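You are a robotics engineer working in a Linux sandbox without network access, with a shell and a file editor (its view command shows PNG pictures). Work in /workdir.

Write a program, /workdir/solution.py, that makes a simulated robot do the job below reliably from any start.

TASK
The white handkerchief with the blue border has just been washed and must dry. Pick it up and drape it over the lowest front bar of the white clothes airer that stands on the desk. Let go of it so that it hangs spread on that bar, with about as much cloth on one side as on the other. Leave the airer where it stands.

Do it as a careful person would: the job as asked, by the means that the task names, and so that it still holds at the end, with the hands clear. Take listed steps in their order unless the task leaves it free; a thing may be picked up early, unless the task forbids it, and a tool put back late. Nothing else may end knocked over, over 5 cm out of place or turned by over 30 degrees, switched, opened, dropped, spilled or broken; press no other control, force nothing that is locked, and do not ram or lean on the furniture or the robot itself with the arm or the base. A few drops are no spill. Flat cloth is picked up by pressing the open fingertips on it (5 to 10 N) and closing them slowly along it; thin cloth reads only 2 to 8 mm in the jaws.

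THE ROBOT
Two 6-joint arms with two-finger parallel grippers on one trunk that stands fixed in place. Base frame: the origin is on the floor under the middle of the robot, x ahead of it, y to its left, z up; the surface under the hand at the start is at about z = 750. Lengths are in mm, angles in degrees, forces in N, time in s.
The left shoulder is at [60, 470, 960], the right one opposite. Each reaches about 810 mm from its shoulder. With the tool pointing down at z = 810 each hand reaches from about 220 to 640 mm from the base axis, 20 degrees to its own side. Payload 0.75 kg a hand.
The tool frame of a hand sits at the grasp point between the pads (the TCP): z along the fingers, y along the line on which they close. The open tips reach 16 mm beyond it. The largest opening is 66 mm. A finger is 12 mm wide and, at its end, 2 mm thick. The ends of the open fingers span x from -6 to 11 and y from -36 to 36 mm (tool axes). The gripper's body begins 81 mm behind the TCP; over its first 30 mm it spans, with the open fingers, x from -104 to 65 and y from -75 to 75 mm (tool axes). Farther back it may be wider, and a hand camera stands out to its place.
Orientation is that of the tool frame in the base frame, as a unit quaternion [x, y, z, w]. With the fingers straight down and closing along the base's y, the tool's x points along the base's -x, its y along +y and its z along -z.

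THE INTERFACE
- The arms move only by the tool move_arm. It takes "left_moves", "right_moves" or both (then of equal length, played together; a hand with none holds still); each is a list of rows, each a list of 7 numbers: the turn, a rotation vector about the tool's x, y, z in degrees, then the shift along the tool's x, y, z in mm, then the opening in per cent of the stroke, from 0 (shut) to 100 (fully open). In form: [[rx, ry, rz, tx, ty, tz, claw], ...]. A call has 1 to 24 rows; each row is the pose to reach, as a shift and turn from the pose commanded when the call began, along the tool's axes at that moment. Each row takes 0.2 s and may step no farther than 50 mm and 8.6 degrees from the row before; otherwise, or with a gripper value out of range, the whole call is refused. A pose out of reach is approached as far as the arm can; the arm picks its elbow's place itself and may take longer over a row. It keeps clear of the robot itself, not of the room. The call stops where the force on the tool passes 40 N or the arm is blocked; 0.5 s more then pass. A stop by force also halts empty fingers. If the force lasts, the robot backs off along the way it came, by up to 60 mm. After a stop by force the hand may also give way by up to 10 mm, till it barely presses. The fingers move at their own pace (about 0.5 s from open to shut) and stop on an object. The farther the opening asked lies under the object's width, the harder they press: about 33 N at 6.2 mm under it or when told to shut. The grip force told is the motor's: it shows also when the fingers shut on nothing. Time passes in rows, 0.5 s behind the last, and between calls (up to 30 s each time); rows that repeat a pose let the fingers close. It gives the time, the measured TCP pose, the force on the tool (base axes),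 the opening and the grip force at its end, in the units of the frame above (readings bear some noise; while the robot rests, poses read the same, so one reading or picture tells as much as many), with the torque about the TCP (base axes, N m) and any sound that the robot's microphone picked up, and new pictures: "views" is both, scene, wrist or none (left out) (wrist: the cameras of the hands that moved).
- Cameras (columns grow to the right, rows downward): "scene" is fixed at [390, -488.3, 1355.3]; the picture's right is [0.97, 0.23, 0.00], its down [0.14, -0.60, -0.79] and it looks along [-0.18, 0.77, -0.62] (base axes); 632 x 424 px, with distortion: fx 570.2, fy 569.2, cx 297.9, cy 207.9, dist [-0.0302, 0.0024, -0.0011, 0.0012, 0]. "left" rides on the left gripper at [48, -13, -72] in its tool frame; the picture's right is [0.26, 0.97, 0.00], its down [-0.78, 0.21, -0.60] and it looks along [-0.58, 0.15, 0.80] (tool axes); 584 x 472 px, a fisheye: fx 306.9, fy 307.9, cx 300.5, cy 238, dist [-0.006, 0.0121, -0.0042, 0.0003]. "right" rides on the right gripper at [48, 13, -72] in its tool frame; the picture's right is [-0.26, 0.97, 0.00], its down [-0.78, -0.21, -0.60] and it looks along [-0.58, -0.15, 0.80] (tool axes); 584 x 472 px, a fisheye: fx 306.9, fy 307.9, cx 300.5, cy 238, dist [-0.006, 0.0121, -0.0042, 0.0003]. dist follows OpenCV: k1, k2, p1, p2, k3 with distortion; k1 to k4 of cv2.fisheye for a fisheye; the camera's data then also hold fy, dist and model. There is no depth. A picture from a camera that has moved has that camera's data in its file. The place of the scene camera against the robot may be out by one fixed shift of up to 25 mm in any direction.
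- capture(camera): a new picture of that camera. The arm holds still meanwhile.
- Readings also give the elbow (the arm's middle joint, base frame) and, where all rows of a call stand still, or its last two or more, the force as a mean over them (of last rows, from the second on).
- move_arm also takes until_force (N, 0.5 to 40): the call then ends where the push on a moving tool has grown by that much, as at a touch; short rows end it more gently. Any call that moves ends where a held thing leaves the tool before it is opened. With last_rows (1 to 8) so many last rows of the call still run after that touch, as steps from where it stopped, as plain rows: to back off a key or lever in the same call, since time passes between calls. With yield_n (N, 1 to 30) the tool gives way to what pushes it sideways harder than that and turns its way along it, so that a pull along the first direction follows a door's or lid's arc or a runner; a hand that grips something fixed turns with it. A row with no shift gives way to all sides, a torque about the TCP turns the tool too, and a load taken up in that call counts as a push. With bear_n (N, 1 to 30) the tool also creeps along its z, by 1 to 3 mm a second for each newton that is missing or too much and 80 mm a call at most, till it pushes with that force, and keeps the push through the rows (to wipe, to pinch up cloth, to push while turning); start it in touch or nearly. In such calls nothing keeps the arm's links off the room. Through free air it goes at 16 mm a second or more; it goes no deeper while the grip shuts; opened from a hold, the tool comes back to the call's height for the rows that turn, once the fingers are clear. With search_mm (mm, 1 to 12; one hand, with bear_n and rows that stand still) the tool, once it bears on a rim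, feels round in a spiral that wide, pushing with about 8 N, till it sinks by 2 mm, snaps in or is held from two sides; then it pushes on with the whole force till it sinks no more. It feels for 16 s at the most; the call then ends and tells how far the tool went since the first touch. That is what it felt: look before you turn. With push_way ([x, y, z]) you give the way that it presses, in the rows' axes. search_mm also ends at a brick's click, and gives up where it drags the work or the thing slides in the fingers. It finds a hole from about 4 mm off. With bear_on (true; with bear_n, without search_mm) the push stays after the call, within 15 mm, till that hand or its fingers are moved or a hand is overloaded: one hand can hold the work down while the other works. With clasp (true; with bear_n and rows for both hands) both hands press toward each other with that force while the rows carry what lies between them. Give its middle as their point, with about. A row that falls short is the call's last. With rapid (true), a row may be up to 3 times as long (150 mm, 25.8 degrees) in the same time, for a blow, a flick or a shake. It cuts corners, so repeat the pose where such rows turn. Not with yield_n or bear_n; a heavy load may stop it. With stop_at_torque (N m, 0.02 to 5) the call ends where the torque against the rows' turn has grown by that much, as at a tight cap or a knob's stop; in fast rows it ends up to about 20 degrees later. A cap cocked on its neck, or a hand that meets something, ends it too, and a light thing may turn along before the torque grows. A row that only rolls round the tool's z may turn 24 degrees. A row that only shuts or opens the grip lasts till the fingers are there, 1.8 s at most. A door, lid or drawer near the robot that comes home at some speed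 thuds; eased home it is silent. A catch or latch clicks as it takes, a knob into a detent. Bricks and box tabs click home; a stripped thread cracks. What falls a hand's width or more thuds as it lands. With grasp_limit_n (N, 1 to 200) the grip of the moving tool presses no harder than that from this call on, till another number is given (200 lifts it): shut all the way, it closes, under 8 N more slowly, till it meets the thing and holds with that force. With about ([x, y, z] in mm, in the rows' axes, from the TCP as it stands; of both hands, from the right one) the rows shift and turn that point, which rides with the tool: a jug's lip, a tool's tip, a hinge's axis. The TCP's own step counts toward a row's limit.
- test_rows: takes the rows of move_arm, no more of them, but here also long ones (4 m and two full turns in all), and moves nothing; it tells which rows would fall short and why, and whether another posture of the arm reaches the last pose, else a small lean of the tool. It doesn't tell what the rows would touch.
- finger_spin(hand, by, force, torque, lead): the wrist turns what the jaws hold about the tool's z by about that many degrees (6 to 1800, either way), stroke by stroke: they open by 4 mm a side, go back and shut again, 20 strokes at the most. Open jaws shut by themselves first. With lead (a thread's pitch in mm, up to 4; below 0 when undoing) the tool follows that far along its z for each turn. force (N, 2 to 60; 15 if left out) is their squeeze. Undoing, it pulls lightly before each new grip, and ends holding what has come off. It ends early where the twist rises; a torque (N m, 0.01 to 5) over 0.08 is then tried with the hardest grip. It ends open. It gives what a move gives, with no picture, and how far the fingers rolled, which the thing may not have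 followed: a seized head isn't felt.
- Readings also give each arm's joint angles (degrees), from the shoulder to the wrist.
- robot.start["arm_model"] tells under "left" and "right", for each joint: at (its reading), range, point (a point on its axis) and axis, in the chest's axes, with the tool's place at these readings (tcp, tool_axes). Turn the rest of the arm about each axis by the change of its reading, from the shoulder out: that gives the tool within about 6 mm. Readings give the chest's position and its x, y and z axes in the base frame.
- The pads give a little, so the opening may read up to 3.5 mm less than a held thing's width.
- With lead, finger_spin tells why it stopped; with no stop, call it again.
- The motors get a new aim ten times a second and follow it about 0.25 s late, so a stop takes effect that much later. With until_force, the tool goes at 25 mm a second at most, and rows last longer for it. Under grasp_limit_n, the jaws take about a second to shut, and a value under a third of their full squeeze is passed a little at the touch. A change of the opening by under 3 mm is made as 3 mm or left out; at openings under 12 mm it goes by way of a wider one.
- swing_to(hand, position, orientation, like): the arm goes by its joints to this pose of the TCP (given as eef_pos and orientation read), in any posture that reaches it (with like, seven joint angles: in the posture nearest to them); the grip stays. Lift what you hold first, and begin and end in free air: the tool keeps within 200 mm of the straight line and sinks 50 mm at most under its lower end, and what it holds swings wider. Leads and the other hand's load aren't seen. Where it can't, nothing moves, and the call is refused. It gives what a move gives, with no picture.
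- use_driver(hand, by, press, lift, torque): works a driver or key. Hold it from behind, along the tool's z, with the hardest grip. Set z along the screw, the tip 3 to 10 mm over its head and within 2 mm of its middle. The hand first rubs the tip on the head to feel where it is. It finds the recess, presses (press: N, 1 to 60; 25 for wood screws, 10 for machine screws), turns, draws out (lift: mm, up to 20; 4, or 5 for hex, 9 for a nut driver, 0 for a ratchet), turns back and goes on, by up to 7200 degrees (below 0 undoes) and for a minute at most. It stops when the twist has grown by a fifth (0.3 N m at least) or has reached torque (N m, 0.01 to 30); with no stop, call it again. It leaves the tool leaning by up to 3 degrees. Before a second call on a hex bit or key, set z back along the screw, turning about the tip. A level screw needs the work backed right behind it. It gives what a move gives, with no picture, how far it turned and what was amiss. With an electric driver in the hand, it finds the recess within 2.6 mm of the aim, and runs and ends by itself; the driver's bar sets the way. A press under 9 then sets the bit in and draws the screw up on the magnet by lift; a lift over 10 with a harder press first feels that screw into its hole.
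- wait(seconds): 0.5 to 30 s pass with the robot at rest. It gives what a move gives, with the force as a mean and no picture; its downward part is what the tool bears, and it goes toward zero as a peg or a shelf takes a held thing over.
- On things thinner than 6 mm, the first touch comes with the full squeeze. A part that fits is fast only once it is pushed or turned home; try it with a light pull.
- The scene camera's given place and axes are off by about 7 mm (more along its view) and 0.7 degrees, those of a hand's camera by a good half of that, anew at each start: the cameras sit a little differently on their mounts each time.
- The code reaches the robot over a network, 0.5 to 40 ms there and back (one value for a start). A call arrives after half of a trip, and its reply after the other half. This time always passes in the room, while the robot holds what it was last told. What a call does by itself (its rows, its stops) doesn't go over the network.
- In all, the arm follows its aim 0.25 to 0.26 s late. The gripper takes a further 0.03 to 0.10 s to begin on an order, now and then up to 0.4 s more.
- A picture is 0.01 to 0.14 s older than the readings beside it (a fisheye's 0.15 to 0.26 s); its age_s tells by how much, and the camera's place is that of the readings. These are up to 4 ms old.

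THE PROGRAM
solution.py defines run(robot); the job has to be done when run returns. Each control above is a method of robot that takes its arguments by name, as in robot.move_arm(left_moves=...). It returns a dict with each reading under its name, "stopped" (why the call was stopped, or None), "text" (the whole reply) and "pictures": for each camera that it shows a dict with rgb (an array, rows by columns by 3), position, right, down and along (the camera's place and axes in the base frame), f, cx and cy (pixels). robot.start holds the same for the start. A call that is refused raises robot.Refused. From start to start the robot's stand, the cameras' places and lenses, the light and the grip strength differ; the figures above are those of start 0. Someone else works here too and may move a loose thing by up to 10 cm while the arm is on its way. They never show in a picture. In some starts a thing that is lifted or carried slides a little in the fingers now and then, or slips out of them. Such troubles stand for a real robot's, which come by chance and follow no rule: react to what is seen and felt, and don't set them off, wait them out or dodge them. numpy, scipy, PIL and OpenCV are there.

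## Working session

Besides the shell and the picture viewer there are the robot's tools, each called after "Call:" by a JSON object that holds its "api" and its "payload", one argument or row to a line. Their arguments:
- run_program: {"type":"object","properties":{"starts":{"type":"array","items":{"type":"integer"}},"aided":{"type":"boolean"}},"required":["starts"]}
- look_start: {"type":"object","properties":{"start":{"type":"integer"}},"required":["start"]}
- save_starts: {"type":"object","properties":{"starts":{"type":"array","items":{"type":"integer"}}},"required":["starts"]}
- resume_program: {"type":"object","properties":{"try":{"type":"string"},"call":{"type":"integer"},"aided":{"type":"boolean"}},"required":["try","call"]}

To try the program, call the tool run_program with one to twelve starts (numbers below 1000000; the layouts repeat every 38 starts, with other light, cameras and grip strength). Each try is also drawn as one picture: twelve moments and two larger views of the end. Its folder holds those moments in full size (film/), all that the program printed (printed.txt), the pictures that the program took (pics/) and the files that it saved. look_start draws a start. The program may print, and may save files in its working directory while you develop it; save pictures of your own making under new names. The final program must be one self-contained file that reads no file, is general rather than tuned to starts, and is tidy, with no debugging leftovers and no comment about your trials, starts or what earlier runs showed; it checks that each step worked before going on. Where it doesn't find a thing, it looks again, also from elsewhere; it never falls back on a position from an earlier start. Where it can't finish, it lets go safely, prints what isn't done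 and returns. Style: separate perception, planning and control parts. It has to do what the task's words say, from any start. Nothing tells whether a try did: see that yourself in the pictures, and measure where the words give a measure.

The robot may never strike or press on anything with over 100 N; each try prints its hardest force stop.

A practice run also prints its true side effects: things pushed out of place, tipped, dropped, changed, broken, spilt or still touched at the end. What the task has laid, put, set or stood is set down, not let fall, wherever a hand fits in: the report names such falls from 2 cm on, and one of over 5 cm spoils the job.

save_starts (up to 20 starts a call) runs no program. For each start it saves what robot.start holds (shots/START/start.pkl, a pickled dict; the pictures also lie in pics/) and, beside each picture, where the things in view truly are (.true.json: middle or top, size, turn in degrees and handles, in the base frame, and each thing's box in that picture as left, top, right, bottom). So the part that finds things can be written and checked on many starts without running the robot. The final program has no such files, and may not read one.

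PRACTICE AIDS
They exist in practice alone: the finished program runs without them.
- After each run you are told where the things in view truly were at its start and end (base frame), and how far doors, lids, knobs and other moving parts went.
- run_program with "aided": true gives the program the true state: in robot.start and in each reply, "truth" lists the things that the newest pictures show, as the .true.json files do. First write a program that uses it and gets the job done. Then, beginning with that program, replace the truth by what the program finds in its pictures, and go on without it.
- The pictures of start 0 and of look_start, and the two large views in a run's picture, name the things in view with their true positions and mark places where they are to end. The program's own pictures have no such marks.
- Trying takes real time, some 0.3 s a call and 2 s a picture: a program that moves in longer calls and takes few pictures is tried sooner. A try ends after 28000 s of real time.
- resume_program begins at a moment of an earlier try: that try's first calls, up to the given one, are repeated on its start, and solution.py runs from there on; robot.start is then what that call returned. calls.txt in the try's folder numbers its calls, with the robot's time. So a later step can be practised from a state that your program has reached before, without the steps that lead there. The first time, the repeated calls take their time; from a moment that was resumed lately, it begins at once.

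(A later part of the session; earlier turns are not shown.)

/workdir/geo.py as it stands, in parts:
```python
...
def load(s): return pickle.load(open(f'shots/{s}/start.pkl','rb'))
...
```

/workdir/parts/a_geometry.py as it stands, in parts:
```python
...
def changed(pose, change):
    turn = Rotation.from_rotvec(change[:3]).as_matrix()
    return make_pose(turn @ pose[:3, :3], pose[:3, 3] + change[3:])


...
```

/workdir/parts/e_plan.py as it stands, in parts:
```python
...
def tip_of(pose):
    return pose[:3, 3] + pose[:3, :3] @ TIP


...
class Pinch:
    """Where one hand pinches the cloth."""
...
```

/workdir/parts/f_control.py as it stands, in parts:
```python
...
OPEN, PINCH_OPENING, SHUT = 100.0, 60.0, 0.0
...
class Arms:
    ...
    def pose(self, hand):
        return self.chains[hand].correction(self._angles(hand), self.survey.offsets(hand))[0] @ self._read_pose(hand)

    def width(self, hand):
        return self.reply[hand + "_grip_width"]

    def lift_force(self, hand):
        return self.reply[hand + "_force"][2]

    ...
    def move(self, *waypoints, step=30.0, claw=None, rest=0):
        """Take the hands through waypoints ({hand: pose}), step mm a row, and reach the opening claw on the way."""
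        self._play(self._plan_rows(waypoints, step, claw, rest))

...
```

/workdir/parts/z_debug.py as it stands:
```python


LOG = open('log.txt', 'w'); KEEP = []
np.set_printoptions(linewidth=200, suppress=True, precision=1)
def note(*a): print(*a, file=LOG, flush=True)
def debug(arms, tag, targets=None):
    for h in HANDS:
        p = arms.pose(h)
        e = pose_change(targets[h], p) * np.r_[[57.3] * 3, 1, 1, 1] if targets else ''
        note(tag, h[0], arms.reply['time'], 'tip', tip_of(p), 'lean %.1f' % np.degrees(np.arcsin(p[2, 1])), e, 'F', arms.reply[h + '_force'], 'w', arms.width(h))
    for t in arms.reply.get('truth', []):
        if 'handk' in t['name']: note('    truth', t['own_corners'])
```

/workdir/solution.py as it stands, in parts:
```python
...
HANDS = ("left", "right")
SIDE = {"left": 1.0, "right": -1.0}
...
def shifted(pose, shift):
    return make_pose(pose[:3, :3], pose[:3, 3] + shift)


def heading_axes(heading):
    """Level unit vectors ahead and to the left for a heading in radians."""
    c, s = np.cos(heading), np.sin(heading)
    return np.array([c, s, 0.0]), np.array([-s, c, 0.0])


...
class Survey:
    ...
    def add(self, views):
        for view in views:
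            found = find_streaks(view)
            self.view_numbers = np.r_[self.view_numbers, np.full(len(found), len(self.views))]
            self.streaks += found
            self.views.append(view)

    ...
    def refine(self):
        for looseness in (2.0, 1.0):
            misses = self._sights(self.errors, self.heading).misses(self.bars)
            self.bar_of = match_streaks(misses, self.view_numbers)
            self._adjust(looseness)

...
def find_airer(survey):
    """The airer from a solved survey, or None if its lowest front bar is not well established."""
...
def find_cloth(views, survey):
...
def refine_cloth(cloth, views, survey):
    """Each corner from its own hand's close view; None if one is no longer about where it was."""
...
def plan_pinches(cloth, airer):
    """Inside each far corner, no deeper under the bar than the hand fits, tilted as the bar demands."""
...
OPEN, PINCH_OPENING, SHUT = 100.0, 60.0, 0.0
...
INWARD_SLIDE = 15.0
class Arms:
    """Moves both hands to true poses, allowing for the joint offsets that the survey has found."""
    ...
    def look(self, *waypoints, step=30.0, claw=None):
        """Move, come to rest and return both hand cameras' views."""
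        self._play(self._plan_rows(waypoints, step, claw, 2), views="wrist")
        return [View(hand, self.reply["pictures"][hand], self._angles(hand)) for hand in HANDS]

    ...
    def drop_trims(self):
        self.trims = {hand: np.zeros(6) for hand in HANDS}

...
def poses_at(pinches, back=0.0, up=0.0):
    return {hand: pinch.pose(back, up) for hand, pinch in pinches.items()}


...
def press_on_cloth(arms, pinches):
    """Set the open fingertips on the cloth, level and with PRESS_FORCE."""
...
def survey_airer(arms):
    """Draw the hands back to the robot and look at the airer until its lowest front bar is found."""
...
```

```bash
cd /workdir && grep -n -B8 -A12 bear_n runs/007_start14/solution.py | cut -c1-220; cut -c1-200 runs/007_start14/printed.txt | tail -40
```

```text
41-    a=Arms(robot); a.show()
42-    c=cloth(robot.start); C=np.array(c['own_corners'])
43-    R=ori(35); z=R.apply([0,0,1])
44-    P={'left':C[3]+[-18,-30,18],'right':C[2]+[-22,30,18]}
45-    g=60
46-    a.go({h:(P[h]-z*170,R,g) for h in HANDS},views='both')
47-    a.go({h:(P[h]+[0,0,18],R,g) for h in HANDS},step=20,views='both')
48-    pw=[float(v) for v in R.inv().apply([0,0,-1])]
49:    r=a.go({h:(a.p[h],R,g) for h in HANDS},hold=12,bear_n=6,push_way=pw,views='both',tag='bear')
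50-    print(r['text'])
51:    r=a.path({h:[(a.p[h],R,gg) for gg in list(np.linspace(g,0,12))+[0,0,0]] for h in HANDS},bear_n=6,push_way=pw,views='both',tag='shut')
52-    print(r['text'])
53-    r=a.go({h:(a.p[h]-z*60,R,0) for h in HANDS},step=10,views='both',tag='lift')
54-    print(cloth(r))
55-    r=a.go({h:(a.p[h]-z*100,R,0) for h in HANDS},step=15,views='both',tag='lift')
56-    print(cloth(r))
57-    r=a.go({h:([360,a.p[h][1],1100],ori(50),0) for h in HANDS},step=15,views='both',tag='lift')
58-    print(cloth(r))
right_joint angles: [50.6, 35.0, 0.0, 108.4, -68.3, 29.0, 110.5]
right_elbow: [200.1, -298.9, 1172.0]
left joints allow a turn about the tool's z of: [270.0, -70.0]
right joints allow a turn about the tool's z of: [60.0, -280.0]
chest position: [-0.1, -0.1, 960.0]
chest axes: [[1.0, 0.0, 0.0003], [0.0, 1.0, 0.0], [-0.0003, 0.0, 1.0]]
shut left t 12.1 cmd [410.  88. 787.] err [  2.1  -6.8 -18. ] rerr [-1.3 -0.9 -0.2] F [-6.7, 10.8, 13.1] w 2.1 q [59, 41, 0, 95, -56, 36, 103] 
shut right t 12.1 cmd [ 429. -162.  787.] err [  3.8   6.8 -18.8] rerr [ 1.1 -1.4  0.3] F [-4.0, -2.7, 12.9] w 0.0 q [51, 36, 0, 108, -69, 29, 111] 
time: 12.1
left_eef_pos: [412.1, 81.2, 769.0]
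left_orientation: [-0.002, 0.951, -0.011, 0.308]
left_force: [-6.7, 10.8, 13.1]
left_mean force: [-4.81, 7.34, 11.84]
left_moment: [-0.26, 0.07, -0.2]
left_grip_width: 2.1
left_grip_force: 20.1
left_joint angles: [58.6, 41.2, 0.0, 94.8, -55.9, 36.3, 103.0]
left_elbow: [185.9, 262.9, 1147.1]
right_eef_pos: [432.8, -155.2, 768.2]
right_orientation: [0.0, 0.95, 0.01, 0.312]
right_force: [-4.0, -2.7, 12.9]
right_mean force: [-4.91, -4.04, 11.65]
right_moment: [-0.02, 0.05, -0.05]
right_grip_width: 0.0
right_grip_force: 15.8
right_joint angles: [50.7, 35.5, 0.0, 107.8, -69.2, 28.6, 111.1]
right_elbow: [200.8, -298.0, 1170.1]
left joints allow a turn about the tool's z of: [280.0, -70.0]
right joints allow a turn about the tool's z of: [60.0, -280.0]
chest position: [-0.2, -0.1, 960.0]
chest axes: [[1.0, 0.0, 0.0003], [0.0, 1.0, 0.0], [-0.0003, 0.0, 1.0]]
lift left t 13.8 cmd [376.  88. 836.] err [  0.1   1.  -45.2] rerr [ 0.7  0.8 -0. ] F [8.2, -13.2, -10.0] w 1.8 q [62, 36, 0, 100, -51, 40, 101] 
lift right t 13.8 cmd [ 395. -162.  836.] err [  0.4  -2.  -43.1] rerr [-0.8  0.4 -0.2] F [9.0, 9.7, -11.3] w 0.0 q [54, 29, 0, 114, -62, 32, 106] 
{'name': 'white handkerchief', 'centre': [280.0, -43.0, 750.0], 'corners': [[452.0, -176.0, 751.0], [397.0, 108.0, 766.0], [140.0, 90.0, 699.0], [147.0, -207.0, 734.0]], 'top_z': 785.0, 'own_corners':
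lift left t 15.8 cmd [318.  88. 918.] err [  0.7   0.5 -41.7] rerr [0.8 0.4 0.1] F [6.4, -14.9, -6.3] w 1.8 q [69, 22, 0, 104, -44, 50, 97] 
lift right t 15.8 cmd [ 337. -162.  918.] err [ -0.4   0.6 -41.2] rerr [-0.7  0.1 -0.2] F [8.1, 11.9, -6.5] w 0.0 q [62, 13, 0, 118, -49, 43, 97] 
{'name': 'white handkerchief', 'centre': [260.0, -30.0, 764.0], 'corners': [[453.0, -118.0, 751.0], [340.0, 107.0, 851.0], [141.0, 81.0, 664.0], [150.0, -212.0, 743.0]], 'top_z': 870.0, 'own_corners':
lift left t 19.0 cmd [ 360.   88. 1100.] err [ -2.   -1.8 -46.6] rerr [ 1.2  1.  -0.2] F [-0.8, 1.5, -8.2] w 1.8 q [69, 12, 0, 90, -50, 68, 84] 
lift right t 19.0 cmd [ 360. -162. 1100.] err [ -1.8  -0.7 -45.4] rerr [-1.5  0.7 -0.3] F [1.6, 0.9, -9.7] w 0.0 q [65, -1, 0, 106, -52, 63, 84] 
{'name': 'white handkerchief', 'centre': [335.0, 63.0, 854.0], 'corners': [[439.0, 48.0, 765.0], [387.0, 134.0, 777.0], [218.0, 35.0, 751.0], [233.0, -67.0, 753.0]], 'top_z': 1051.0, 'own_corners': [[
```

```bash
cd /workdir && mkdir -p exp && cat > exp/x1.py <<'EOF'
def approach(arms):
    views = survey_airer(arms)
    airer = find_airer(arms.survey)
    cloth = find_cloth(views, arms.survey)
    for back in (150.0, 65.0):
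        pinches = plan_pinches(cloth, airer)
        views = arms.look(poses_at(pinches, back=back), step=20.0, claw=PINCH_OPENING)
        arms.survey.add(views)
        arms.survey.refine()
        airer = find_airer(arms.survey)
        cloth = refine_cloth(cloth, views, arms.survey)
    return airer, cloth, plan_pinches(cloth, airer)

def run(robot):
    arms = Arms(robot)
    airer, cloth, pinches = approach(arms)
    import pickle
    pickle.dump(dict(errors=arms.survey.errors, aims=arms.aims, pinches={h: vars(p) for h, p in pinches.items()}, start=robot.start), open('state.pkl', 'wb'))
    pressed = press_on_cloth(arms, pinches)
    arms.look(pressed)
    for k in (1, 2, 3, 4):
        inward = {hand: -SIDE[hand] * INWARD_SLIDE * k / 4 * heading_axes(pinches[hand].heading)[1] for hand in HANDS}
        arms.look({hand: shifted(pressed[hand], inward[hand]) for hand in HANDS}, step=INWARD_SLIDE / 8.5, claw=PINCH_OPENING * (1 - k / 4))
        debug(arms, 'shut%d' % k)
    arms.drop_trims()
    arms.look(poses_at(pinches, back=15.0, up=25.0), step=8.0)
    debug(arms, 'lifted')
EOF
cat > xbuild.sh <<'EOF'
#!/bin/sh
cd /workdir; cat parts/[a-g]_*.py parts/z_debug.py > solution.py; echo >> solution.py; cat "$@" >> solution.py; python3 -c "import ast;ast.parse(open('solution.py').read())"
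EOF
chmod +x xbuild.sh; ./xbuild.sh exp/x1.py
```

```text
(no output)
```

Call:
{"api": "run_program", "payload": {
  "starts": [9],
  "aided": true
}}

```text
start 9: the program ran to its end; ended at 36 s after 16 calls; force stops 0; side effects: handkerchief is still touched; picture: runs/018_start9/film.png
truly, at the start (base frame, mm): white handkerchief middle [292.0, 1.0, 750.0], its own corners [[142.0, 143.0, 721.0], [147.0, -157.0, 742.0], [451.0, -142.0, 751.0], [428.0, 168.0, 751.0]], 93% lying open; spray bottle middle [680.0, -435.0, 885.0], turned -70.0 degrees; blue check shirt middle [602.0, 417.0, 767.0], its own corners (two of the hem, then the upper outer ends) [[647.0, 238.0, 761.0], [792.0, 469.0, 753.0], [679.0, 543.0, 754.0], [498.0, 288.0, 751.0]], the middle of its top edge [708.0, 352.0, 751.0], 32% lying open
truly, at the end (base frame, mm): white handkerchief middle [290.0, 12.0, 754.0], its own corners [[139.0, 147.0, 716.0], [151.0, -152.0, 746.0], [457.0, -119.0, 751.0], [413.0, 153.0, 760.0]], 89% lying open; blue check shirt middle [602.0, 417.0, 767.0], its own corners (two of the hem, then the upper outer ends) [[647.0, 238.0, 761.0], [792.0, 469.0, 753.0], [679.0, 543.0, 754.0], [498.0, 288.0, 751.0]], the middle of its top edge [708.0, 352.0, 751.0], 32% lying open; silicone iron rest middle [515.0, -540.0, 752.0], turned -90.0 degrees
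truly, parts that move: spray bottle trigger turns from 0 (shut) to 20 (open) degrees: -0 at the start, -0 to -0 on the way, -0 at the end; lint roller drum turns from 0 (shut) to 360 (open) degrees: -0 at the start, -0 to -0 on the way, -0 at the end
```

```bash
cd /workdir && cat runs/018_start9/log.txt; ls runs/018_start9/pics | tail -24 | tr '\n' ' '; python3 -c "
from PIL import Image
import glob
L=sorted(glob.glob('runs/018_start9/pics/*_left.png'))[-6:]
R=sorted(glob.glob('runs/018_start9/pics/*_right.png'))[-6:]
M=Image.new('RGB',(6*300,2*300))
for r,S in enumerate((L,R)):
  for k,f in enumerate(S):
    M.paste(Image.open(f).crop((200,130,400,330)).resize((300,300),Image.LANCZOS),(k*300,r*300))
M.save('tmp/m.png')"
```

```text
hover l 23.0 tip [409.5 130.4 769.2] lean 0.0 [ 0.  -0.   0.3  0.7  0.9  4.2] F [-8.9, 9.3, 6.8] w 39.0
hover r 23.0 tip [ 426.1 -114.5  769.4] lean -0.1 [-0.  -0.3 -0.  -0.  -1.1  4.3] F [-7.9, -10.9, 7.1] w 39.1
    truth [[142.0, 143.0, 721.0], [147.0, -157.0, 742.0], [451.0, -142.0, 751.0], [428.0, 168.0, 751.0]]
press l 25.7 tip [413.1 128.1 752.7] lean -0.3 [-0.2 -1.1 -0.2  3.9 -1.3  7.7] F [-6.5, 10.0, 14.7] w 39.1
press r 25.7 tip [ 429.8 -110.4  754.7] lean 0.2 [ 0.2 -0.7  0.2  3.5  2.9  9.7] F [-9.2, -10.4, 14.6] w 39.4
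    truth [[141.0, 143.0, 721.0], [147.0, -157.0, 742.0], [455.0, -138.0, 752.0], [431.0, 166.0, 751.0]]
shut1 l 28.4 tip [415.  123.8 752.9] lean -0.4  F [-6.5, 12.3, 12.4] w 29.2
shut1 r 28.4 tip [ 431.9 -108.   754.8] lean 0.5  F [-7.9, -12.7, 13.3] w 28.2
    truth [[141.0, 143.0, 722.0], [147.0, -156.0, 742.0], [457.0, -129.0, 751.0], [434.0, 157.0, 751.0]]
shut2 l 30.0 tip [416.1 120.2 752.8] lean -0.7  F [-5.6, 12.9, 12.7] w 18.2
shut2 r 30.0 tip [ 433.1 -104.3  754.8] lean 0.5  F [-6.4, -13.9, 12.2] w 19.1
    truth [[140.0, 146.0, 726.0], [148.0, -155.0, 744.0], [458.0, -121.0, 751.0], [436.0, 147.0, 751.0]]
shut3 l 32.1 tip [416.3 115.9 752.9] lean -0.6  F [-3.0, 9.0, 10.8] w 9.0
shut3 r 32.1 tip [432.5 -99.9 754.7] lean 0.7  F [-4.7, -10.6, 11.6] w 10.1
    truth [[139.0, 148.0, 729.0], [149.0, -154.0, 745.0], [457.0, -112.0, 751.0], [434.0, 141.0, 751.0]]
shut4 l 33.7 tip [416.7 112.7 752.8] lean -0.7  F [-5.6, 13.8, 11.5] w 1.8
shut4 r 33.7 tip [432.3 -96.2 754.7] lean 0.8  F [-6.1, -13.1, 12.9] w 0.0
    truth [[139.0, 149.0, 730.0], [150.0, -154.0, 746.0], [456.0, -104.0, 751.0], [426.0, 134.0, 764.0]]
lifted l 36.1 tip [401.  130.6 777.4] lean 1.0  F [7.5, -10.7, -10.5] w 1.8
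lifted r 36.1 tip [ 417.8 -115.1  777.7] lean -0.9  F [9.3, 11.7, -10.2] w 0.0
    truth [[139.0, 147.0, 716.0], [151.0, -152.0, 746.0], [457.0, -119.0, 751.0], [413.0, 153.0, 760.0]]
015_left.json 015_left.png 015_right.json 015_right.png 016_left.json 016_left.png 016_right.json 016_right.png 017_left.json 017_left.png 017_right.json 017_right.png 018_left.json 018_left.png 018_right.json 018_right.png 020_left.json 020_left.png 020_right.json 020_right.png 021_left.json 021_left.png 021_right.json 021_right.png 
```

View /workdir/tmp/m.png

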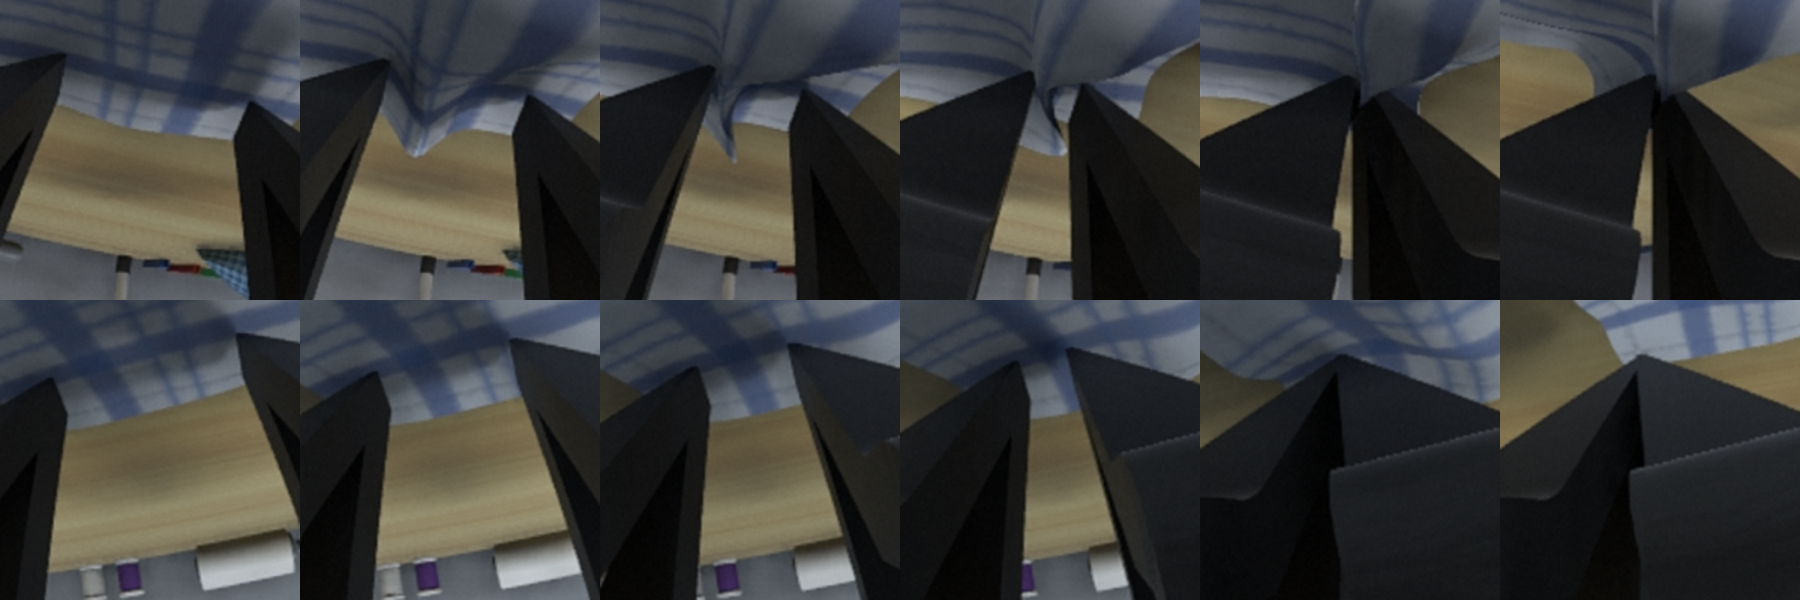

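```bash
cd /workdir && cat runs/018_start9/calls.txt | tr '\n' ';'; cp runs/018_start9/state.pkl tmp/state9.pkl; cat > exp/res.py <<'EOF'
def resume(robot, name):
    import pickle
    st = pickle.load(open('/workdir/tmp/%s.pkl' % name, 'rb'))
    here = robot.start
    class R:
        start = dict(here, **{k: st['start'][k] for k in ('arm_model', 'chest axes', 'chest position')})
        Refused = robot.Refused
        move_arm = staticmethod(robot.move_arm)
    arms = Arms(R)
    arms.survey.errors = st['errors']; arms.aims = dict(st['aims']); arms.claws = dict.fromkeys(HANDS, PINCH_OPENING)
    return arms, {h: Pinch(**p) for h, p in st['pinches'].items()}
def rolled(pose, heading, deg):
    tip = tip_of(pose)
    p = changed(pose, np.r_[np.radians(deg) * heading_axes(heading)[0], 0, 0, 0])
    return shifted(p, tip - tip_of(p))
EOF
cat > exp/x2.py <<'EOF'
def run(robot):
    arms, pinches = resume(robot, 'state9')
    for h in HANDS: pinches[h].point = pinches[h].point - [15, SIDE[h] * 15, 0]
    arms.move(poses_at(pinches, up=35), claw=OPEN)
    pressed = press_on_cloth(arms, pinches)
    for a in [0, -1, -2, -3, -4, -5, -6, -4, -2, -1, 0, 1, 2, 3, 4, 5, 6, 4, 2, 1, 0, -1, -2, -3]:
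        arms.move({h: rolled(pressed[h], pinches[h].heading, a) for h in HANDS}, rest=1)
        note(a, *['%s lean %5.2f z %.2f Fz %5.1f Mx %5.2f |' % (h[0], np.degrees(np.arcsin(arms.pose(h)[2, 1])), tip_of(arms.pose(h))[2], arms.lift_force(h), arms.reply[h + '_moment'][0]) for h in HANDS])
EOF
./xbuild.sh exp/res.py exp/x2.py
```

```text
1 1.4 s move_arm;2 3.5 s move_arm;3 5.7 s move_arm;4 8.2 s move_arm;5 10.0 s move_arm;6 12.9 s move_arm;7 17.4 s move_arm;8 19.9 s move_arm;9 23.0 s move_arm;10 25.7 s move_arm;11 26.8 s move_arm;12 28.4 s move_arm;13 30.0 s move_arm;14 32.1 s move_arm;15 33.7 s move_arm;16 36.1 s move_arm;
```

Call:
{"api": "resume_program", "payload": {
  "try": "018_start9",
  "call": 8
}}

```text
start 9: the program ran to its end; ended at 48 s after 27 calls; force stops 0; side effects: handkerchief is still touched; picture: runs/019_start9/film.png
truly, at the start (base frame, mm): white handkerchief middle [292.0, 1.0, 750.0], its own corners [[142.0, 143.0, 721.0], [147.0, -157.0, 742.0], [451.0, -142.0, 751.0], [428.0, 168.0, 751.0]], 93% lying open; spray bottle middle [680.0, -435.0, 885.0], turned -70.0 degrees; blue check shirt middle [602.0, 417.0, 767.0], its own corners (two of the hem, then the upper outer ends) [[647.0, 238.0, 761.0], [792.0, 469.0, 753.0], [679.0, 543.0, 754.0], [498.0, 288.0, 751.0]], the middle of its top edge [708.0, 352.0, 751.0], 32% lying open
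truly, at the end (base frame, mm): white handkerchief middle [293.0, 0.0, 751.0], its own corners [[140.0, 143.0, 725.0], [147.0, -157.0, 742.0], [456.0, -139.0, 751.0], [433.0, 162.0, 751.0]], 93% lying open; blue check shirt middle [602.0, 417.0, 767.0], its own corners (two of the hem, then the upper outer ends) [[647.0, 238.0, 761.0], [792.0, 469.0, 753.0], [679.0, 543.0, 754.0], [498.0, 288.0, 751.0]], the middle of its top edge [708.0, 352.0, 751.0], 32% lying open; spray bottle middle [680.0, -435.0, 885.0], turned -70.0 degrees
```

```bash
cd /workdir && cat $(ls -d runs/* | tail -1)/log.txt
```

```text
hover l 22.6 tip [394.2 115.7 769.6] lean 0.0 [ 0.1 -0.4  0.1  0.3  1.3  4.6] F [-6.8, 10.2, 5.6] w 65.6
hover r 22.6 tip [411.8 -98.6 769.8] lean 0.0 [ 0.1 -0.4  0.2  0.6 -0.2  4.8] F [-6.8, -10.4, 6.2] w 65.8
press l 25.3 tip [397.9 112.  752.7] lean -0.3 [-0.2 -1.1 -0.3  3.8 -2.4  7.6] F [-7.8, 9.8, 14.5] w 65.6
press r 25.3 tip [415.  -95.7 754.8] lean 0.0 [ 0.1 -0.8  0.5  3.7  2.6  9.8] F [-8.2, -12.2, 15.4] w 65.9
0 l lean -0.28 z 752.70 Fz  14.9 Mx  0.41 | r lean  0.04 z 754.85 Fz  14.3 Mx -0.37 |
-1 l lean -0.77 z 752.79 Fz  12.5 Mx  0.84 | r lean -0.68 z 754.42 Fz  12.8 Mx -0.14 |
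-2 l lean -1.52 z 753.18 Fz  12.4 Mx  1.04 | r lean -1.01 z 754.44 Fz  13.0 Mx  0.40 |
-3 l lean -2.60 z 753.99 Fz  12.9 Mx  0.99 | r lean -1.40 z 754.53 Fz  13.3 Mx  0.53 |
-4 l lean -3.75 z 754.76 Fz  12.7 Mx  0.93 | r lean -2.73 z 755.48 Fz  13.0 Mx  0.52 |
-5 l lean -4.84 z 755.43 Fz  12.5 Mx  0.94 | r lean -3.42 z 755.82 Fz  14.3 Mx  0.60 |
-6 l lean -5.81 z 755.84 Fz  14.4 Mx  1.03 | r lean -4.33 z 756.32 Fz  13.2 Mx  0.54 |
-4 l lean -4.91 z 755.53 Fz  12.4 Mx  0.03 | r lean -2.81 z 755.74 Fz   9.8 Mx  0.10 |
-2 l lean -2.73 z 754.06 Fz  10.9 Mx -0.03 | r lean -1.02 z 754.47 Fz   7.8 Mx  0.04 |
-1 l lean -1.69 z 753.39 Fz  10.9 Mx -0.02 | r lean -0.60 z 754.48 Fz   8.2 Mx -0.65 |
0 l lean -0.49 z 753.01 Fz  10.8 Mx -0.03 | r lean -0.24 z 754.79 Fz   9.2 Mx -0.79 |
1 l lean -0.16 z 752.74 Fz  10.8 Mx -0.38 | r lean  0.93 z 755.19 Fz   9.2 Mx -0.95 |
2 l lean  0.44 z 753.07 Fz  10.6 Mx -0.55 | r lean  1.70 z 755.64 Fz  10.5 Mx -0.90 |
3 l lean  1.15 z 753.51 Fz  12.1 Mx -0.62 | r lean  2.73 z 756.13 Fz  11.3 Mx -0.94 |
4 l lean  2.58 z 754.51 Fz  13.5 Mx -0.61 | r lean  3.95 z 757.10 Fz  10.9 Mx -0.90 |
5 l lean  3.44 z 754.95 Fz  12.9 Mx -0.64 | r lean  4.93 z 757.26 Fz  12.2 Mx -0.91 |
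6 l lean  3.89 z 755.18 Fz  14.5 Mx -0.70 | r lean  6.04 z 758.12 Fz  13.1 Mx -0.93 |
4 l lean  2.49 z 754.15 Fz  11.5 Mx -0.15 | r lean  4.82 z 757.57 Fz  11.3 Mx -0.08 |
2 l lean  0.75 z 753.23 Fz  10.0 Mx -0.12 | r lean  2.55 z 756.28 Fz  12.0 Mx -0.06 |
1 l lean  0.01 z 752.80 Fz   9.4 Mx -0.06 | r lean  1.49 z 755.80 Fz  12.3 Mx -0.04 |
0 l lean -0.34 z 752.65 Fz   9.5 Mx  0.70 | r lean  0.36 z 754.97 Fz  10.7 Mx -0.03 |
-1 l lean -0.92 z 753.02 Fz  11.0 Mx  0.88 | r lean -0.30 z 754.55 Fz  12.6 Mx -0.05 |
-2 l lean -1.85 z 753.50 Fz  11.9 Mx  0.86 | r lean -1.00 z 754.32 Fz  11.2 Mx  0.30 |
-3 l lean -2.90 z 754.29 Fz  13.1 Mx  0.97 | r lean -1.45 z 754.51 Fz  12.1 Mx  0.52 |
```

```bash
cd /workdir && cat > exp/x3.py <<'EOF'
def run(robot):
    arms, pinches = resume(robot, 'state9')
    LEVEL = {'left': -0.3, 'right': -0.95}
    for e in (2.0, -2.0, 1.0, -1.0, 0.0, 3.0, -3.0):
        arms.drop_trims()
        pressed = press_on_cloth(arms, pinches)
        def at(part, rock):
            return {h: rolled(shifted(pressed[h], -SIDE[h] * INWARD_SLIDE * part * heading_axes(pinches[h].heading)[1]), pinches[h].heading, LEVEL[h] + SIDE[h] * (e + rock)) for h in HANDS}
        arms.move(at(0, 2.5), rest=1)
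        l0 = [np.degrees(np.arcsin(arms.pose(h)[2, 1])) - LEVEL[h] for h in HANDS]
        parts = np.linspace(0, 1, 13)[1:]
        arms.look(*[at(p, np.interp(p, [0, 0.65, 1], [2.5, -2.0, 0])) for p in parts], claw=SHUT)
        note('RESULT e', e, 'lean0', np.array(l0), 'lean', np.array([np.degrees(np.arcsin(arms.pose(h)[2, 1])) - LEVEL[h] for h in HANDS]), 'w', [arms.width(h) for h in HANDS], [t['own_corners'][2:] for t in arms.reply['truth'] if 'handk' in t['name']])
        arms.move(*[at(p, -e) for p in parts[::-1]], at(0, -e), claw=PINCH_OPENING, rest=1)
        arms.look(poses_at(pinches, up=30))
        note('RESULT    back', [t['own_corners'][2:] for t in arms.reply['truth'] if 'handk' in t['name']])
EOF
./xbuild.sh exp/res.py exp/x3.py
```

```text
(no output)
```

Call:
{"api": "resume_program", "payload": {
  "try": "018_start9",
  "call": 8,
  "aided": true
}}

```text
start 9: the program ran to its end; ended at 118 s after 42 calls; force stops 0; side effects: none; picture: runs/020_start9/film.png
truly, at the start (base frame, mm): white handkerchief middle [292.0, 1.0, 750.0], its own corners [[142.0, 143.0, 721.0], [147.0, -157.0, 742.0], [451.0, -142.0, 751.0], [428.0, 168.0, 751.0]], 93% lying open; spray bottle middle [680.0, -435.0, 885.0], turned -70.0 degrees; blue check shirt middle [602.0, 417.0, 767.0], its own corners (two of the hem, then the upper outer ends) [[647.0, 238.0, 761.0], [792.0, 469.0, 753.0], [679.0, 543.0, 754.0], [498.0, 288.0, 751.0]], the middle of its top edge [708.0, 352.0, 751.0], 32% lying open
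truly, at the end (base frame, mm): white handkerchief middle [319.0, -4.0, 752.0], its own corners [[158.0, 140.0, 755.0], [169.0, -160.0, 753.0], [481.0, -134.0, 752.0], [450.0, 163.0, 757.0]], 94% lying open; blue check shirt middle [602.0, 417.0, 767.0], its own corners (two of the hem, then the upper outer ends) [[647.0, 238.0, 761.0], [792.0, 469.0, 753.0], [679.0, 543.0, 754.0], [498.0, 288.0, 751.0]], the middle of its top edge [708.0, 352.0, 751.0], 32% lying open; spray bottle middle [680.0, -435.0, 885.0], turned -70.0 degrees; silicone iron rest middle [515.0, -540.0, 752.0], turned -90.0 degrees; lint roller drum middle [861.0, -58.0, 775.0], turned to -0.0 degrees (shut 0.0, open 360.0)
truly, parts that move: lint roller drum turns from 0 (shut) to 360 (open) degrees: -0 at the start, -0 to -0 on the way, -0 at the end
```

```bash
cd /workdir && grep RESULT $(ls -d runs/* | tail -1)/log.txt; cat > tips.py <<'EOF'
import sys, glob
from PIL import Image
d = sys.argv[1]; sel = eval('slice(%s)' % sys.argv[2])
L=sorted(glob.glob(d+'/pics/*_left.png'))[sel]
R=sorted(glob.glob(d+'/pics/*_right.png'))[sel]
n=240
M=Image.new('RGB',(len(L)*n,2*n))
for r,S in enumerate((L,R)):
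  for k,f in enumerate(S):
    M.paste(Image.open(f).crop((200,90,400,290)).resize((n,n),Image.LANCZOS),(k*n,r*n))
M.save('tmp/m.png')
EOF
python3 tips.py $(ls -d runs/* | tail -1) -14,None,2
```

```text
RESULT e 2.0 lean0 [ 3.3 -3.2] lean [ 1.2 -1. ] w [7.2, 7.0] [[[461.0, -112.0, 751.0], [401.0, 159.0, 758.0]]]
RESULT    back [[[460.0, -140.0, 752.0], [428.0, 171.0, 751.0]]]
RESULT e -2.0 lean0 [-0.2  0. ] lean [-3.1  2.6] w [1.7, 1.7] [[[463.0, -117.0, 751.0], [431.0, 137.0, 753.0]]]
RESULT    back [[[462.0, -138.0, 751.0], [428.0, 167.0, 757.0]]]
RESULT e 1.0 lean0 [ 2.6 -2.5] lean [ 0.3 -0.4] w [1.7, 1.7] [[[467.0, -109.0, 751.0], [441.0, 143.0, 751.0]]]
RESULT    back [[[469.0, -138.0, 752.0], [435.0, 168.0, 756.0]]]
RESULT e -1.0 lean0 [ 0.3 -0.4] lean [-1.9  1.6] w [1.7, 3.4] [[[470.0, -119.0, 755.0], [441.0, 133.0, 757.0]]]
RESULT    back [[[470.0, -135.0, 751.0], [435.0, 165.0, 757.0]]]
RESULT e 0.0 lean0 [ 1.4 -1.3] lean [-0.7  0.7] w [1.7, 1.7] [[[472.0, -114.0, 752.0], [444.0, 134.0, 760.0]]]
RESULT    back [[[471.0, -141.0, 751.0], [443.0, 164.0, 761.0]]]
RESULT e 3.0 lean0 [ 4.3 -4.2] lean [ 2.6 -2.5] w [1.7, 2.5] [[[479.0, -105.0, 756.0], [431.0, 160.0, 759.0]]]
RESULT    back [[[480.0, -134.0, 752.0], [446.0, 166.0, 762.0]]]
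RESULT e -3.0 lean0 [-0.8  0.7] lean [-3.9  3.5] w [1.8, 1.8] [[[478.0, -103.0, 766.0], [445.0, 142.0, 754.0]]]
RESULT    back [[[481.0, -134.0, 752.0], [450.0, 163.0, 757.0]]]
```

View /workdir/tmp/m.png

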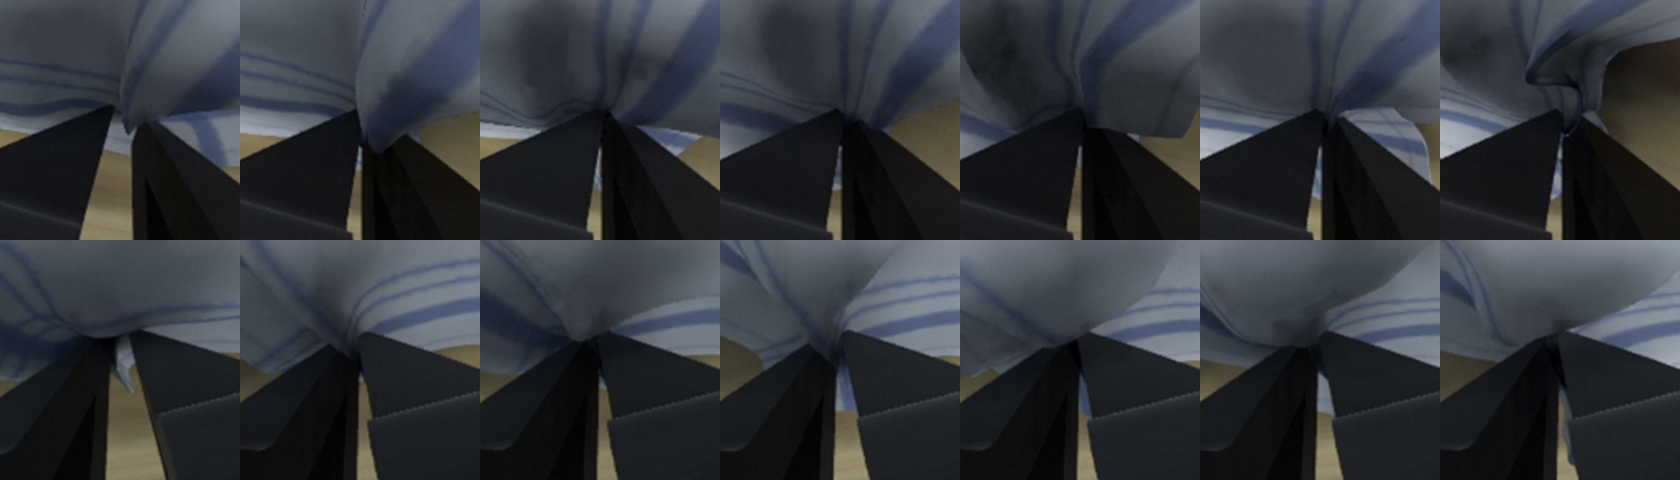

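View /workdir/start0/pics/000_scene.png

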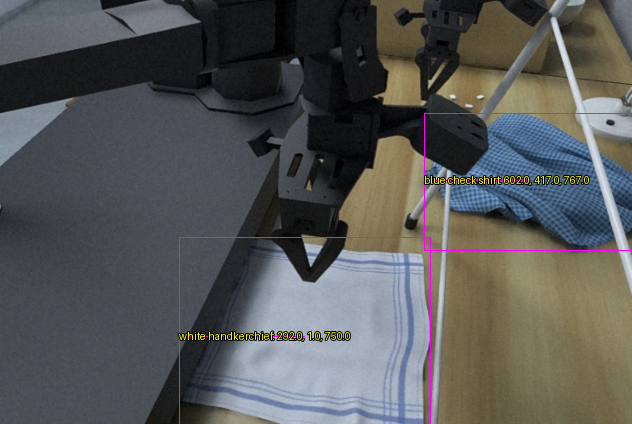

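View /workdir/runs/017_start12/film.png

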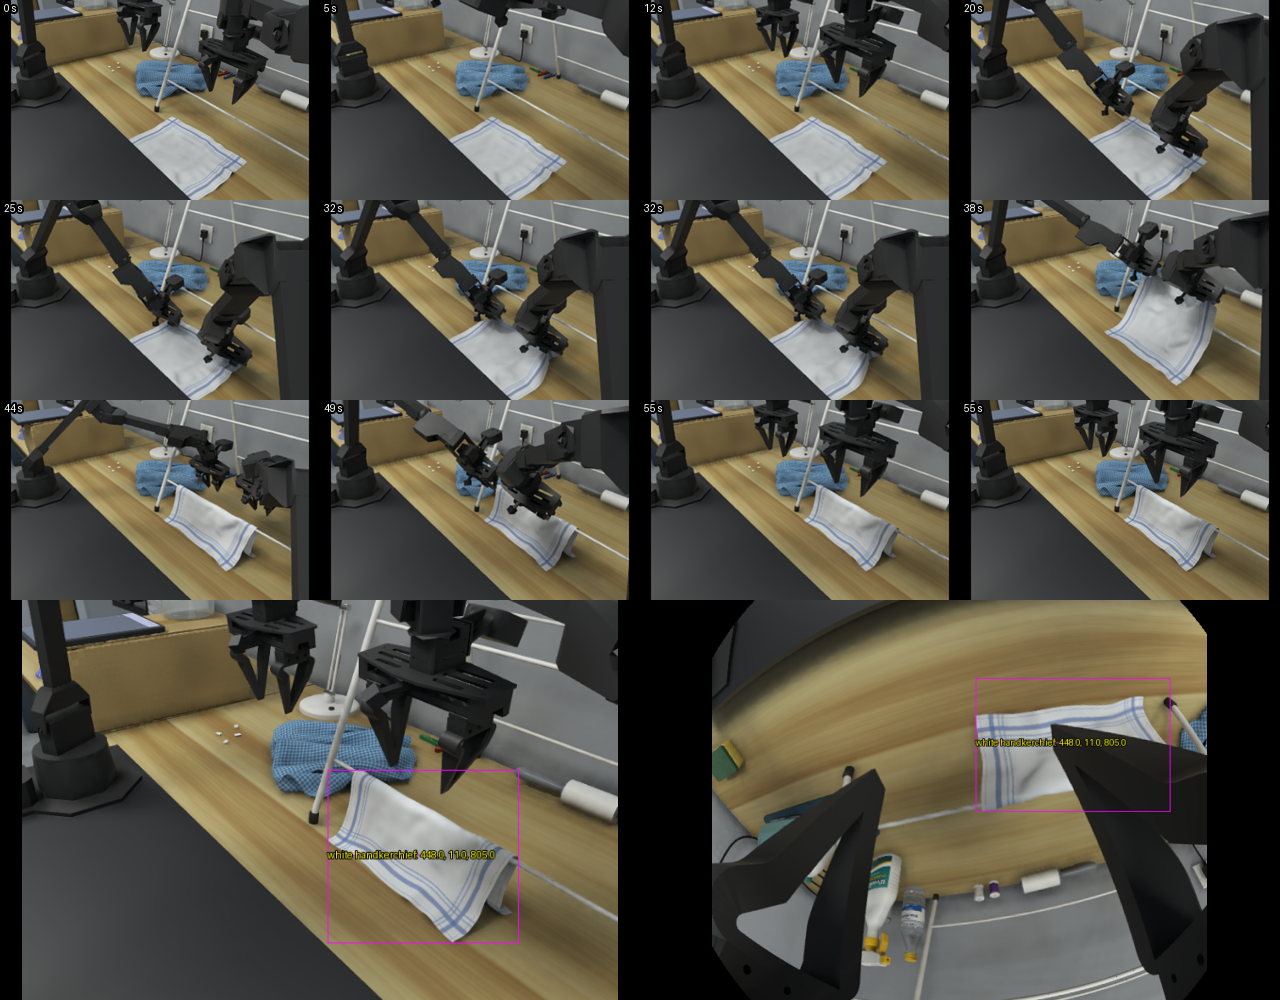

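```bash
cd /workdir && cp -r parts tmp/parts_v1 && cat t_cloth.py && cat t_calib.py | head -50
```

```text
from t_calib import *
exec(open('parts/d_things.py').read())
for s in [6, 8, 9, 10, 11, 12, 13, 15, 16, 17, 18, 19]:
    log=pickle.load(open(f'runs/015_start{s}/log.pkl','rb')); ch={h:Chain(log[0],h) for h in HANDS}
    S=Survey(ch); V=[None]+[views(ch,r) for r in log[1:]]
    for v in V[1:6]: S.add(v)
    S.solve(); o=offs(s); T={'left':np.array([428,168,751])+o,'right':np.array([451,-142,751])+o}
    A=find_airer(S); c=find_cloth(V[1],S); out=[str(s),'ends',(A.point(0,A.half_length,0)-o).round(),(A.point(0,-A.half_length,0)-o).round(),*[(c.corners[h]-T[h])[:2].round() for h in HANDS]]
    for k in (6,7):
        S.add(V[k]); S.refine(); c=refine_cloth(c,V[k],S); out+=['|',*[(c.corners[h]-T[h])[:2].round() for h in HANDS]]
    A=find_airer(S); print(*out,'size %.0f'%c.size,'bar',(A.point(0,70,0)-o).round())
import pickle, time, sys, numpy as np
src=''.join(open('parts/'+f).read() for f in ('a_geometry.py','b_rods.py','c_calib.py')); exec(src)
from geo import offs
np.set_printoptions(linewidth=200,suppress=True,precision=1)
def views(chains,r): return [View(h,r['pictures'][h],chains[h].angles(r[h+'_joint angles'])) for h in HANDS]
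def tcp(r,h): return make_pose(Rotation.from_quat(r[h+'_orientation']).as_matrix(),r[h+'_eef_pos'])
if __name__=='__main__':
  for s in [6, 8, 9, 10, 11, 12, 13, 15, 16, 17, 18, 19]:
    log=pickle.load(open(f'runs/015_start{s}/log.pkl','rb')); ch={h:Chain(log[0],h) for h in HANDS}
    t0=time.time(); S=Survey(ch)
    for r in log[1:6]: S.add(views(ch,r))
    t1=time.time(); S.solve(); t2=time.time(); o=offs(s)
    def err(): return [pose_change(tcp(log[7],h),ch[h].correction(ch[h].angles(log[7][h+'_joint angles']),S.offsets(h))[0]@tcp(log[7],h))*np.r_[[57.3]*3,1,1,1] for h in HANDS]
    print(s,'t %.1f %.1f'%(t1-t0,t2-t1),'head %.1f'%np.degrees(S.heading),'n',len(S.streaks),np.bincount(S.bar_of+1),(S.bars-[o[0]+np.sin(S.heading)*-10,0]).round().astype(int).tolist()); e0=err()
    for r in log[6:8]: S.add(views(ch,r))
    S.refine(); e1=err(); print('    ',e0[0],e0[1],'\n    ',e1[0],e1[1],(S.bars[0]-[o[0],0]))
    pickle.dump((S.errors,S.heading,S.bars),open(f'tmp/cal{s}.pkl','wb'))
```

```bash
cd /workdir && python3 t_calib.py 2>&1 | cut -c1-200
```

```text
6 t 1.5 1.1 head 0.2 n 68 [17  8  9  8 10  8  8] [[453, 871], [527, 1108], [760, 1111], [850, 876], [669, 1341], [600, 1339]]
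     [ 1.5 -0.4 -1.9  3.6 -0.1  0.9] [ 1.7  0.2 -2.   3.3  0.3 -2.1] 
     [ 1.5 -0.2 -1.6  2.2  0.9  1.1] [ 1.7  0.4 -2.3  2.8  1.3 -1.8] [446.3 872. ]
8 t 1.6 1.0 head 0.0 n 73 [23  8  8 10  8  8  8] [[456, 877], [530, 1115], [854, 882], [762, 1117], [672, 1348], [603, 1346]]
     [ 0.5 -0.3 -0.7  3.1  0.3  1.3] [ 2.9 -0.2 -1.6  2.7  6.4  3.2] 
     [ 0.6 -0.  -0.4  2.4  0.  -0.1] [ 2.9  0.1 -2.   1.   5.7  2.5] [449.1 876.8]
9 t 1.5 1.1 head -0.3 n 69 [18  8  9  8 10  8  8] [[450, 875], [527, 1111], [759, 1113], [845, 879], [604, 1345], [671, 1345]]
     [ -1.4  -1.3  -1.3  -0.8 -10.7   3.5] [-2.5 -2.3  1.7  8.3 -1.9  7. ] 
     [ -1.4  -1.2  -1.2  -1.6 -10.9   2.8] [-2.5 -2.1  1.5  7.2 -1.9  6. ] [446.  874.8]
10 t 1.4 0.9 head -0.0 n 60 [18  8  8  8 10  8] [[445, 871], [521, 1108], [752, 1109], [841, 875], [662, 1338]]
     [-1.1  1.   5.4  2.2  7.3 -1. ] [-0.4 -0.3  0.1 -0.6 -1.4 -1.1] 
     [-1.   1.3  5.8  0.2  8.7 -1.3] [-0.4 -0.1 -0.2 -1.8 -0.7 -1.5] [437.3 872.1]
11 t 1.5 1.1 head 1.3 n 61 [26  8  9 10  8] [[448, 875], [523, 1111], [841, 878], [755, 1112]]
     [-0.2  2.6  2.7  2.   8.7 -4.2] [-2.  -1.3  5.4 -3.6 10.7  0.2] 
     [-0.2  2.8  2.9  0.5  8.2 -5. ] [-1.9 -1.1  5.3 -4.9 11.4  0.2] [441.9 875. ]
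12 t 1.4 1.0 head 0.1 n 67 [17  8  8  8 10  8  8] [[452, 873], [529, 1108], [759, 1109], [847, 876], [671, 1339], [603, 1338]]
     [-0.7  1.  -0.8  0.9 -2.5  1.1] [ 2.1 -0.6  0.2 -0.   7.8  1.3] 
     [-0.7  1.1 -0.6  0.2 -2.4  0.4] [ 2.2 -0.4  0.  -1.   8.   0.9] [448.  872.4]
13 t 1.5 1.3 head 0.1 n 64 [16  8  9  8  9  8  6] [[447, 873], [528, 1107], [758, 1107], [843, 873], [674, 1339], [606, 1338]]
     [ -1.2  -0.9  -1.9  -2.7 -11.    1.7] [-2.5 -0.3  2.8  1.6 -0.4  0.6] 
     [ -1.2  -0.8  -1.9  -3.8 -10.5   1.8] [-2.5 -0.2  2.7  1.3  0.4 -0.1] [444.7 872.9]
15 t 1.4 1.0 head 0.4 n 69 [19  8  8  8 10  8  8] [[445, 870], [532, 1101], [764, 1097], [841, 862], [687, 1334], [620, 1336]]
     [ 1.5  0.8 -0.4  0.   5.6 -3.3] [ 0.3  0.1  1.1 -0.6  5.2  1.6] 
     [ 1.6  0.7 -0.5  0.1  5.3 -3.4] [ 0.2  0.   1.  -1.   4.7  1.4] [443.6 870.5]
16 t 1.5 1.1 head -0.2 n 63 [20  8  9  8 10  8] [[443, 867], [530, 1100], [764, 1096], [844, 859], [686, 1334]]
     [ 2.7 -0.3 -3.3 -0.8 -0.  -2.3] [-0.5 -0.2 -1.4  2.6 -5.4 -2.6] 
     [ 2.7 -0.4 -3.3 -0.9  1.8 -1.8] [-0.6 -0.2 -1.3  2.8 -4.3 -3. ] [443.3 867.1]
17 t 1.4 0.9 head 0.3 n 65 [15  8  9  8  9  8  8] [[451, 873], [529, 1108], [762, 1109], [848, 875], [608, 1341], [674, 1341]]
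     [ 0.8 -2.5 -2.9  2.4 -6.3  4.5] [-3.  -1.6  6.6  0.9  9.7  3.4] 
     [ 0.9 -2.4 -2.9  2.2 -7.2  4.2] [-2.9 -1.6  6.6  0.4  9.7  3.5] [448.7 873.4]
18 t 1.4 1.1 head 0.3 n 67 [17  8  8  8 10  8  8] [[454, 875], [527, 1112], [756, 1116], [846, 884], [664, 1344], [598, 1342]]
     [-2.1  0.7  3.1  4.7  2.4  0.6] [ 0.9 -1.8  2.9  1.3 13.8  6.1] 
     [-2.1  0.8  3.2  4.2  2.5  0.7] [ 0.9 -1.7  2.8  0.6 13.9  6.1] [450.9 875.1]
19 t 1.3 0.8 head -0.2 n 57 [24  8  8  9  8] [[442, 871], [524, 1105], [841, 867], [752, 1103]]
     [ 0.2 -0.2  1.7  0.8  3.  -1.4] [ 1.8  2.2 -5.4  0.3 -7.1 -3.6] 
     [ 0.4 -0.3  1.9  1.1  3.5 -2.1] [ 1.9  2.2 -5.3 -0.4 -6.9 -3.8] [441.  870.6]
```

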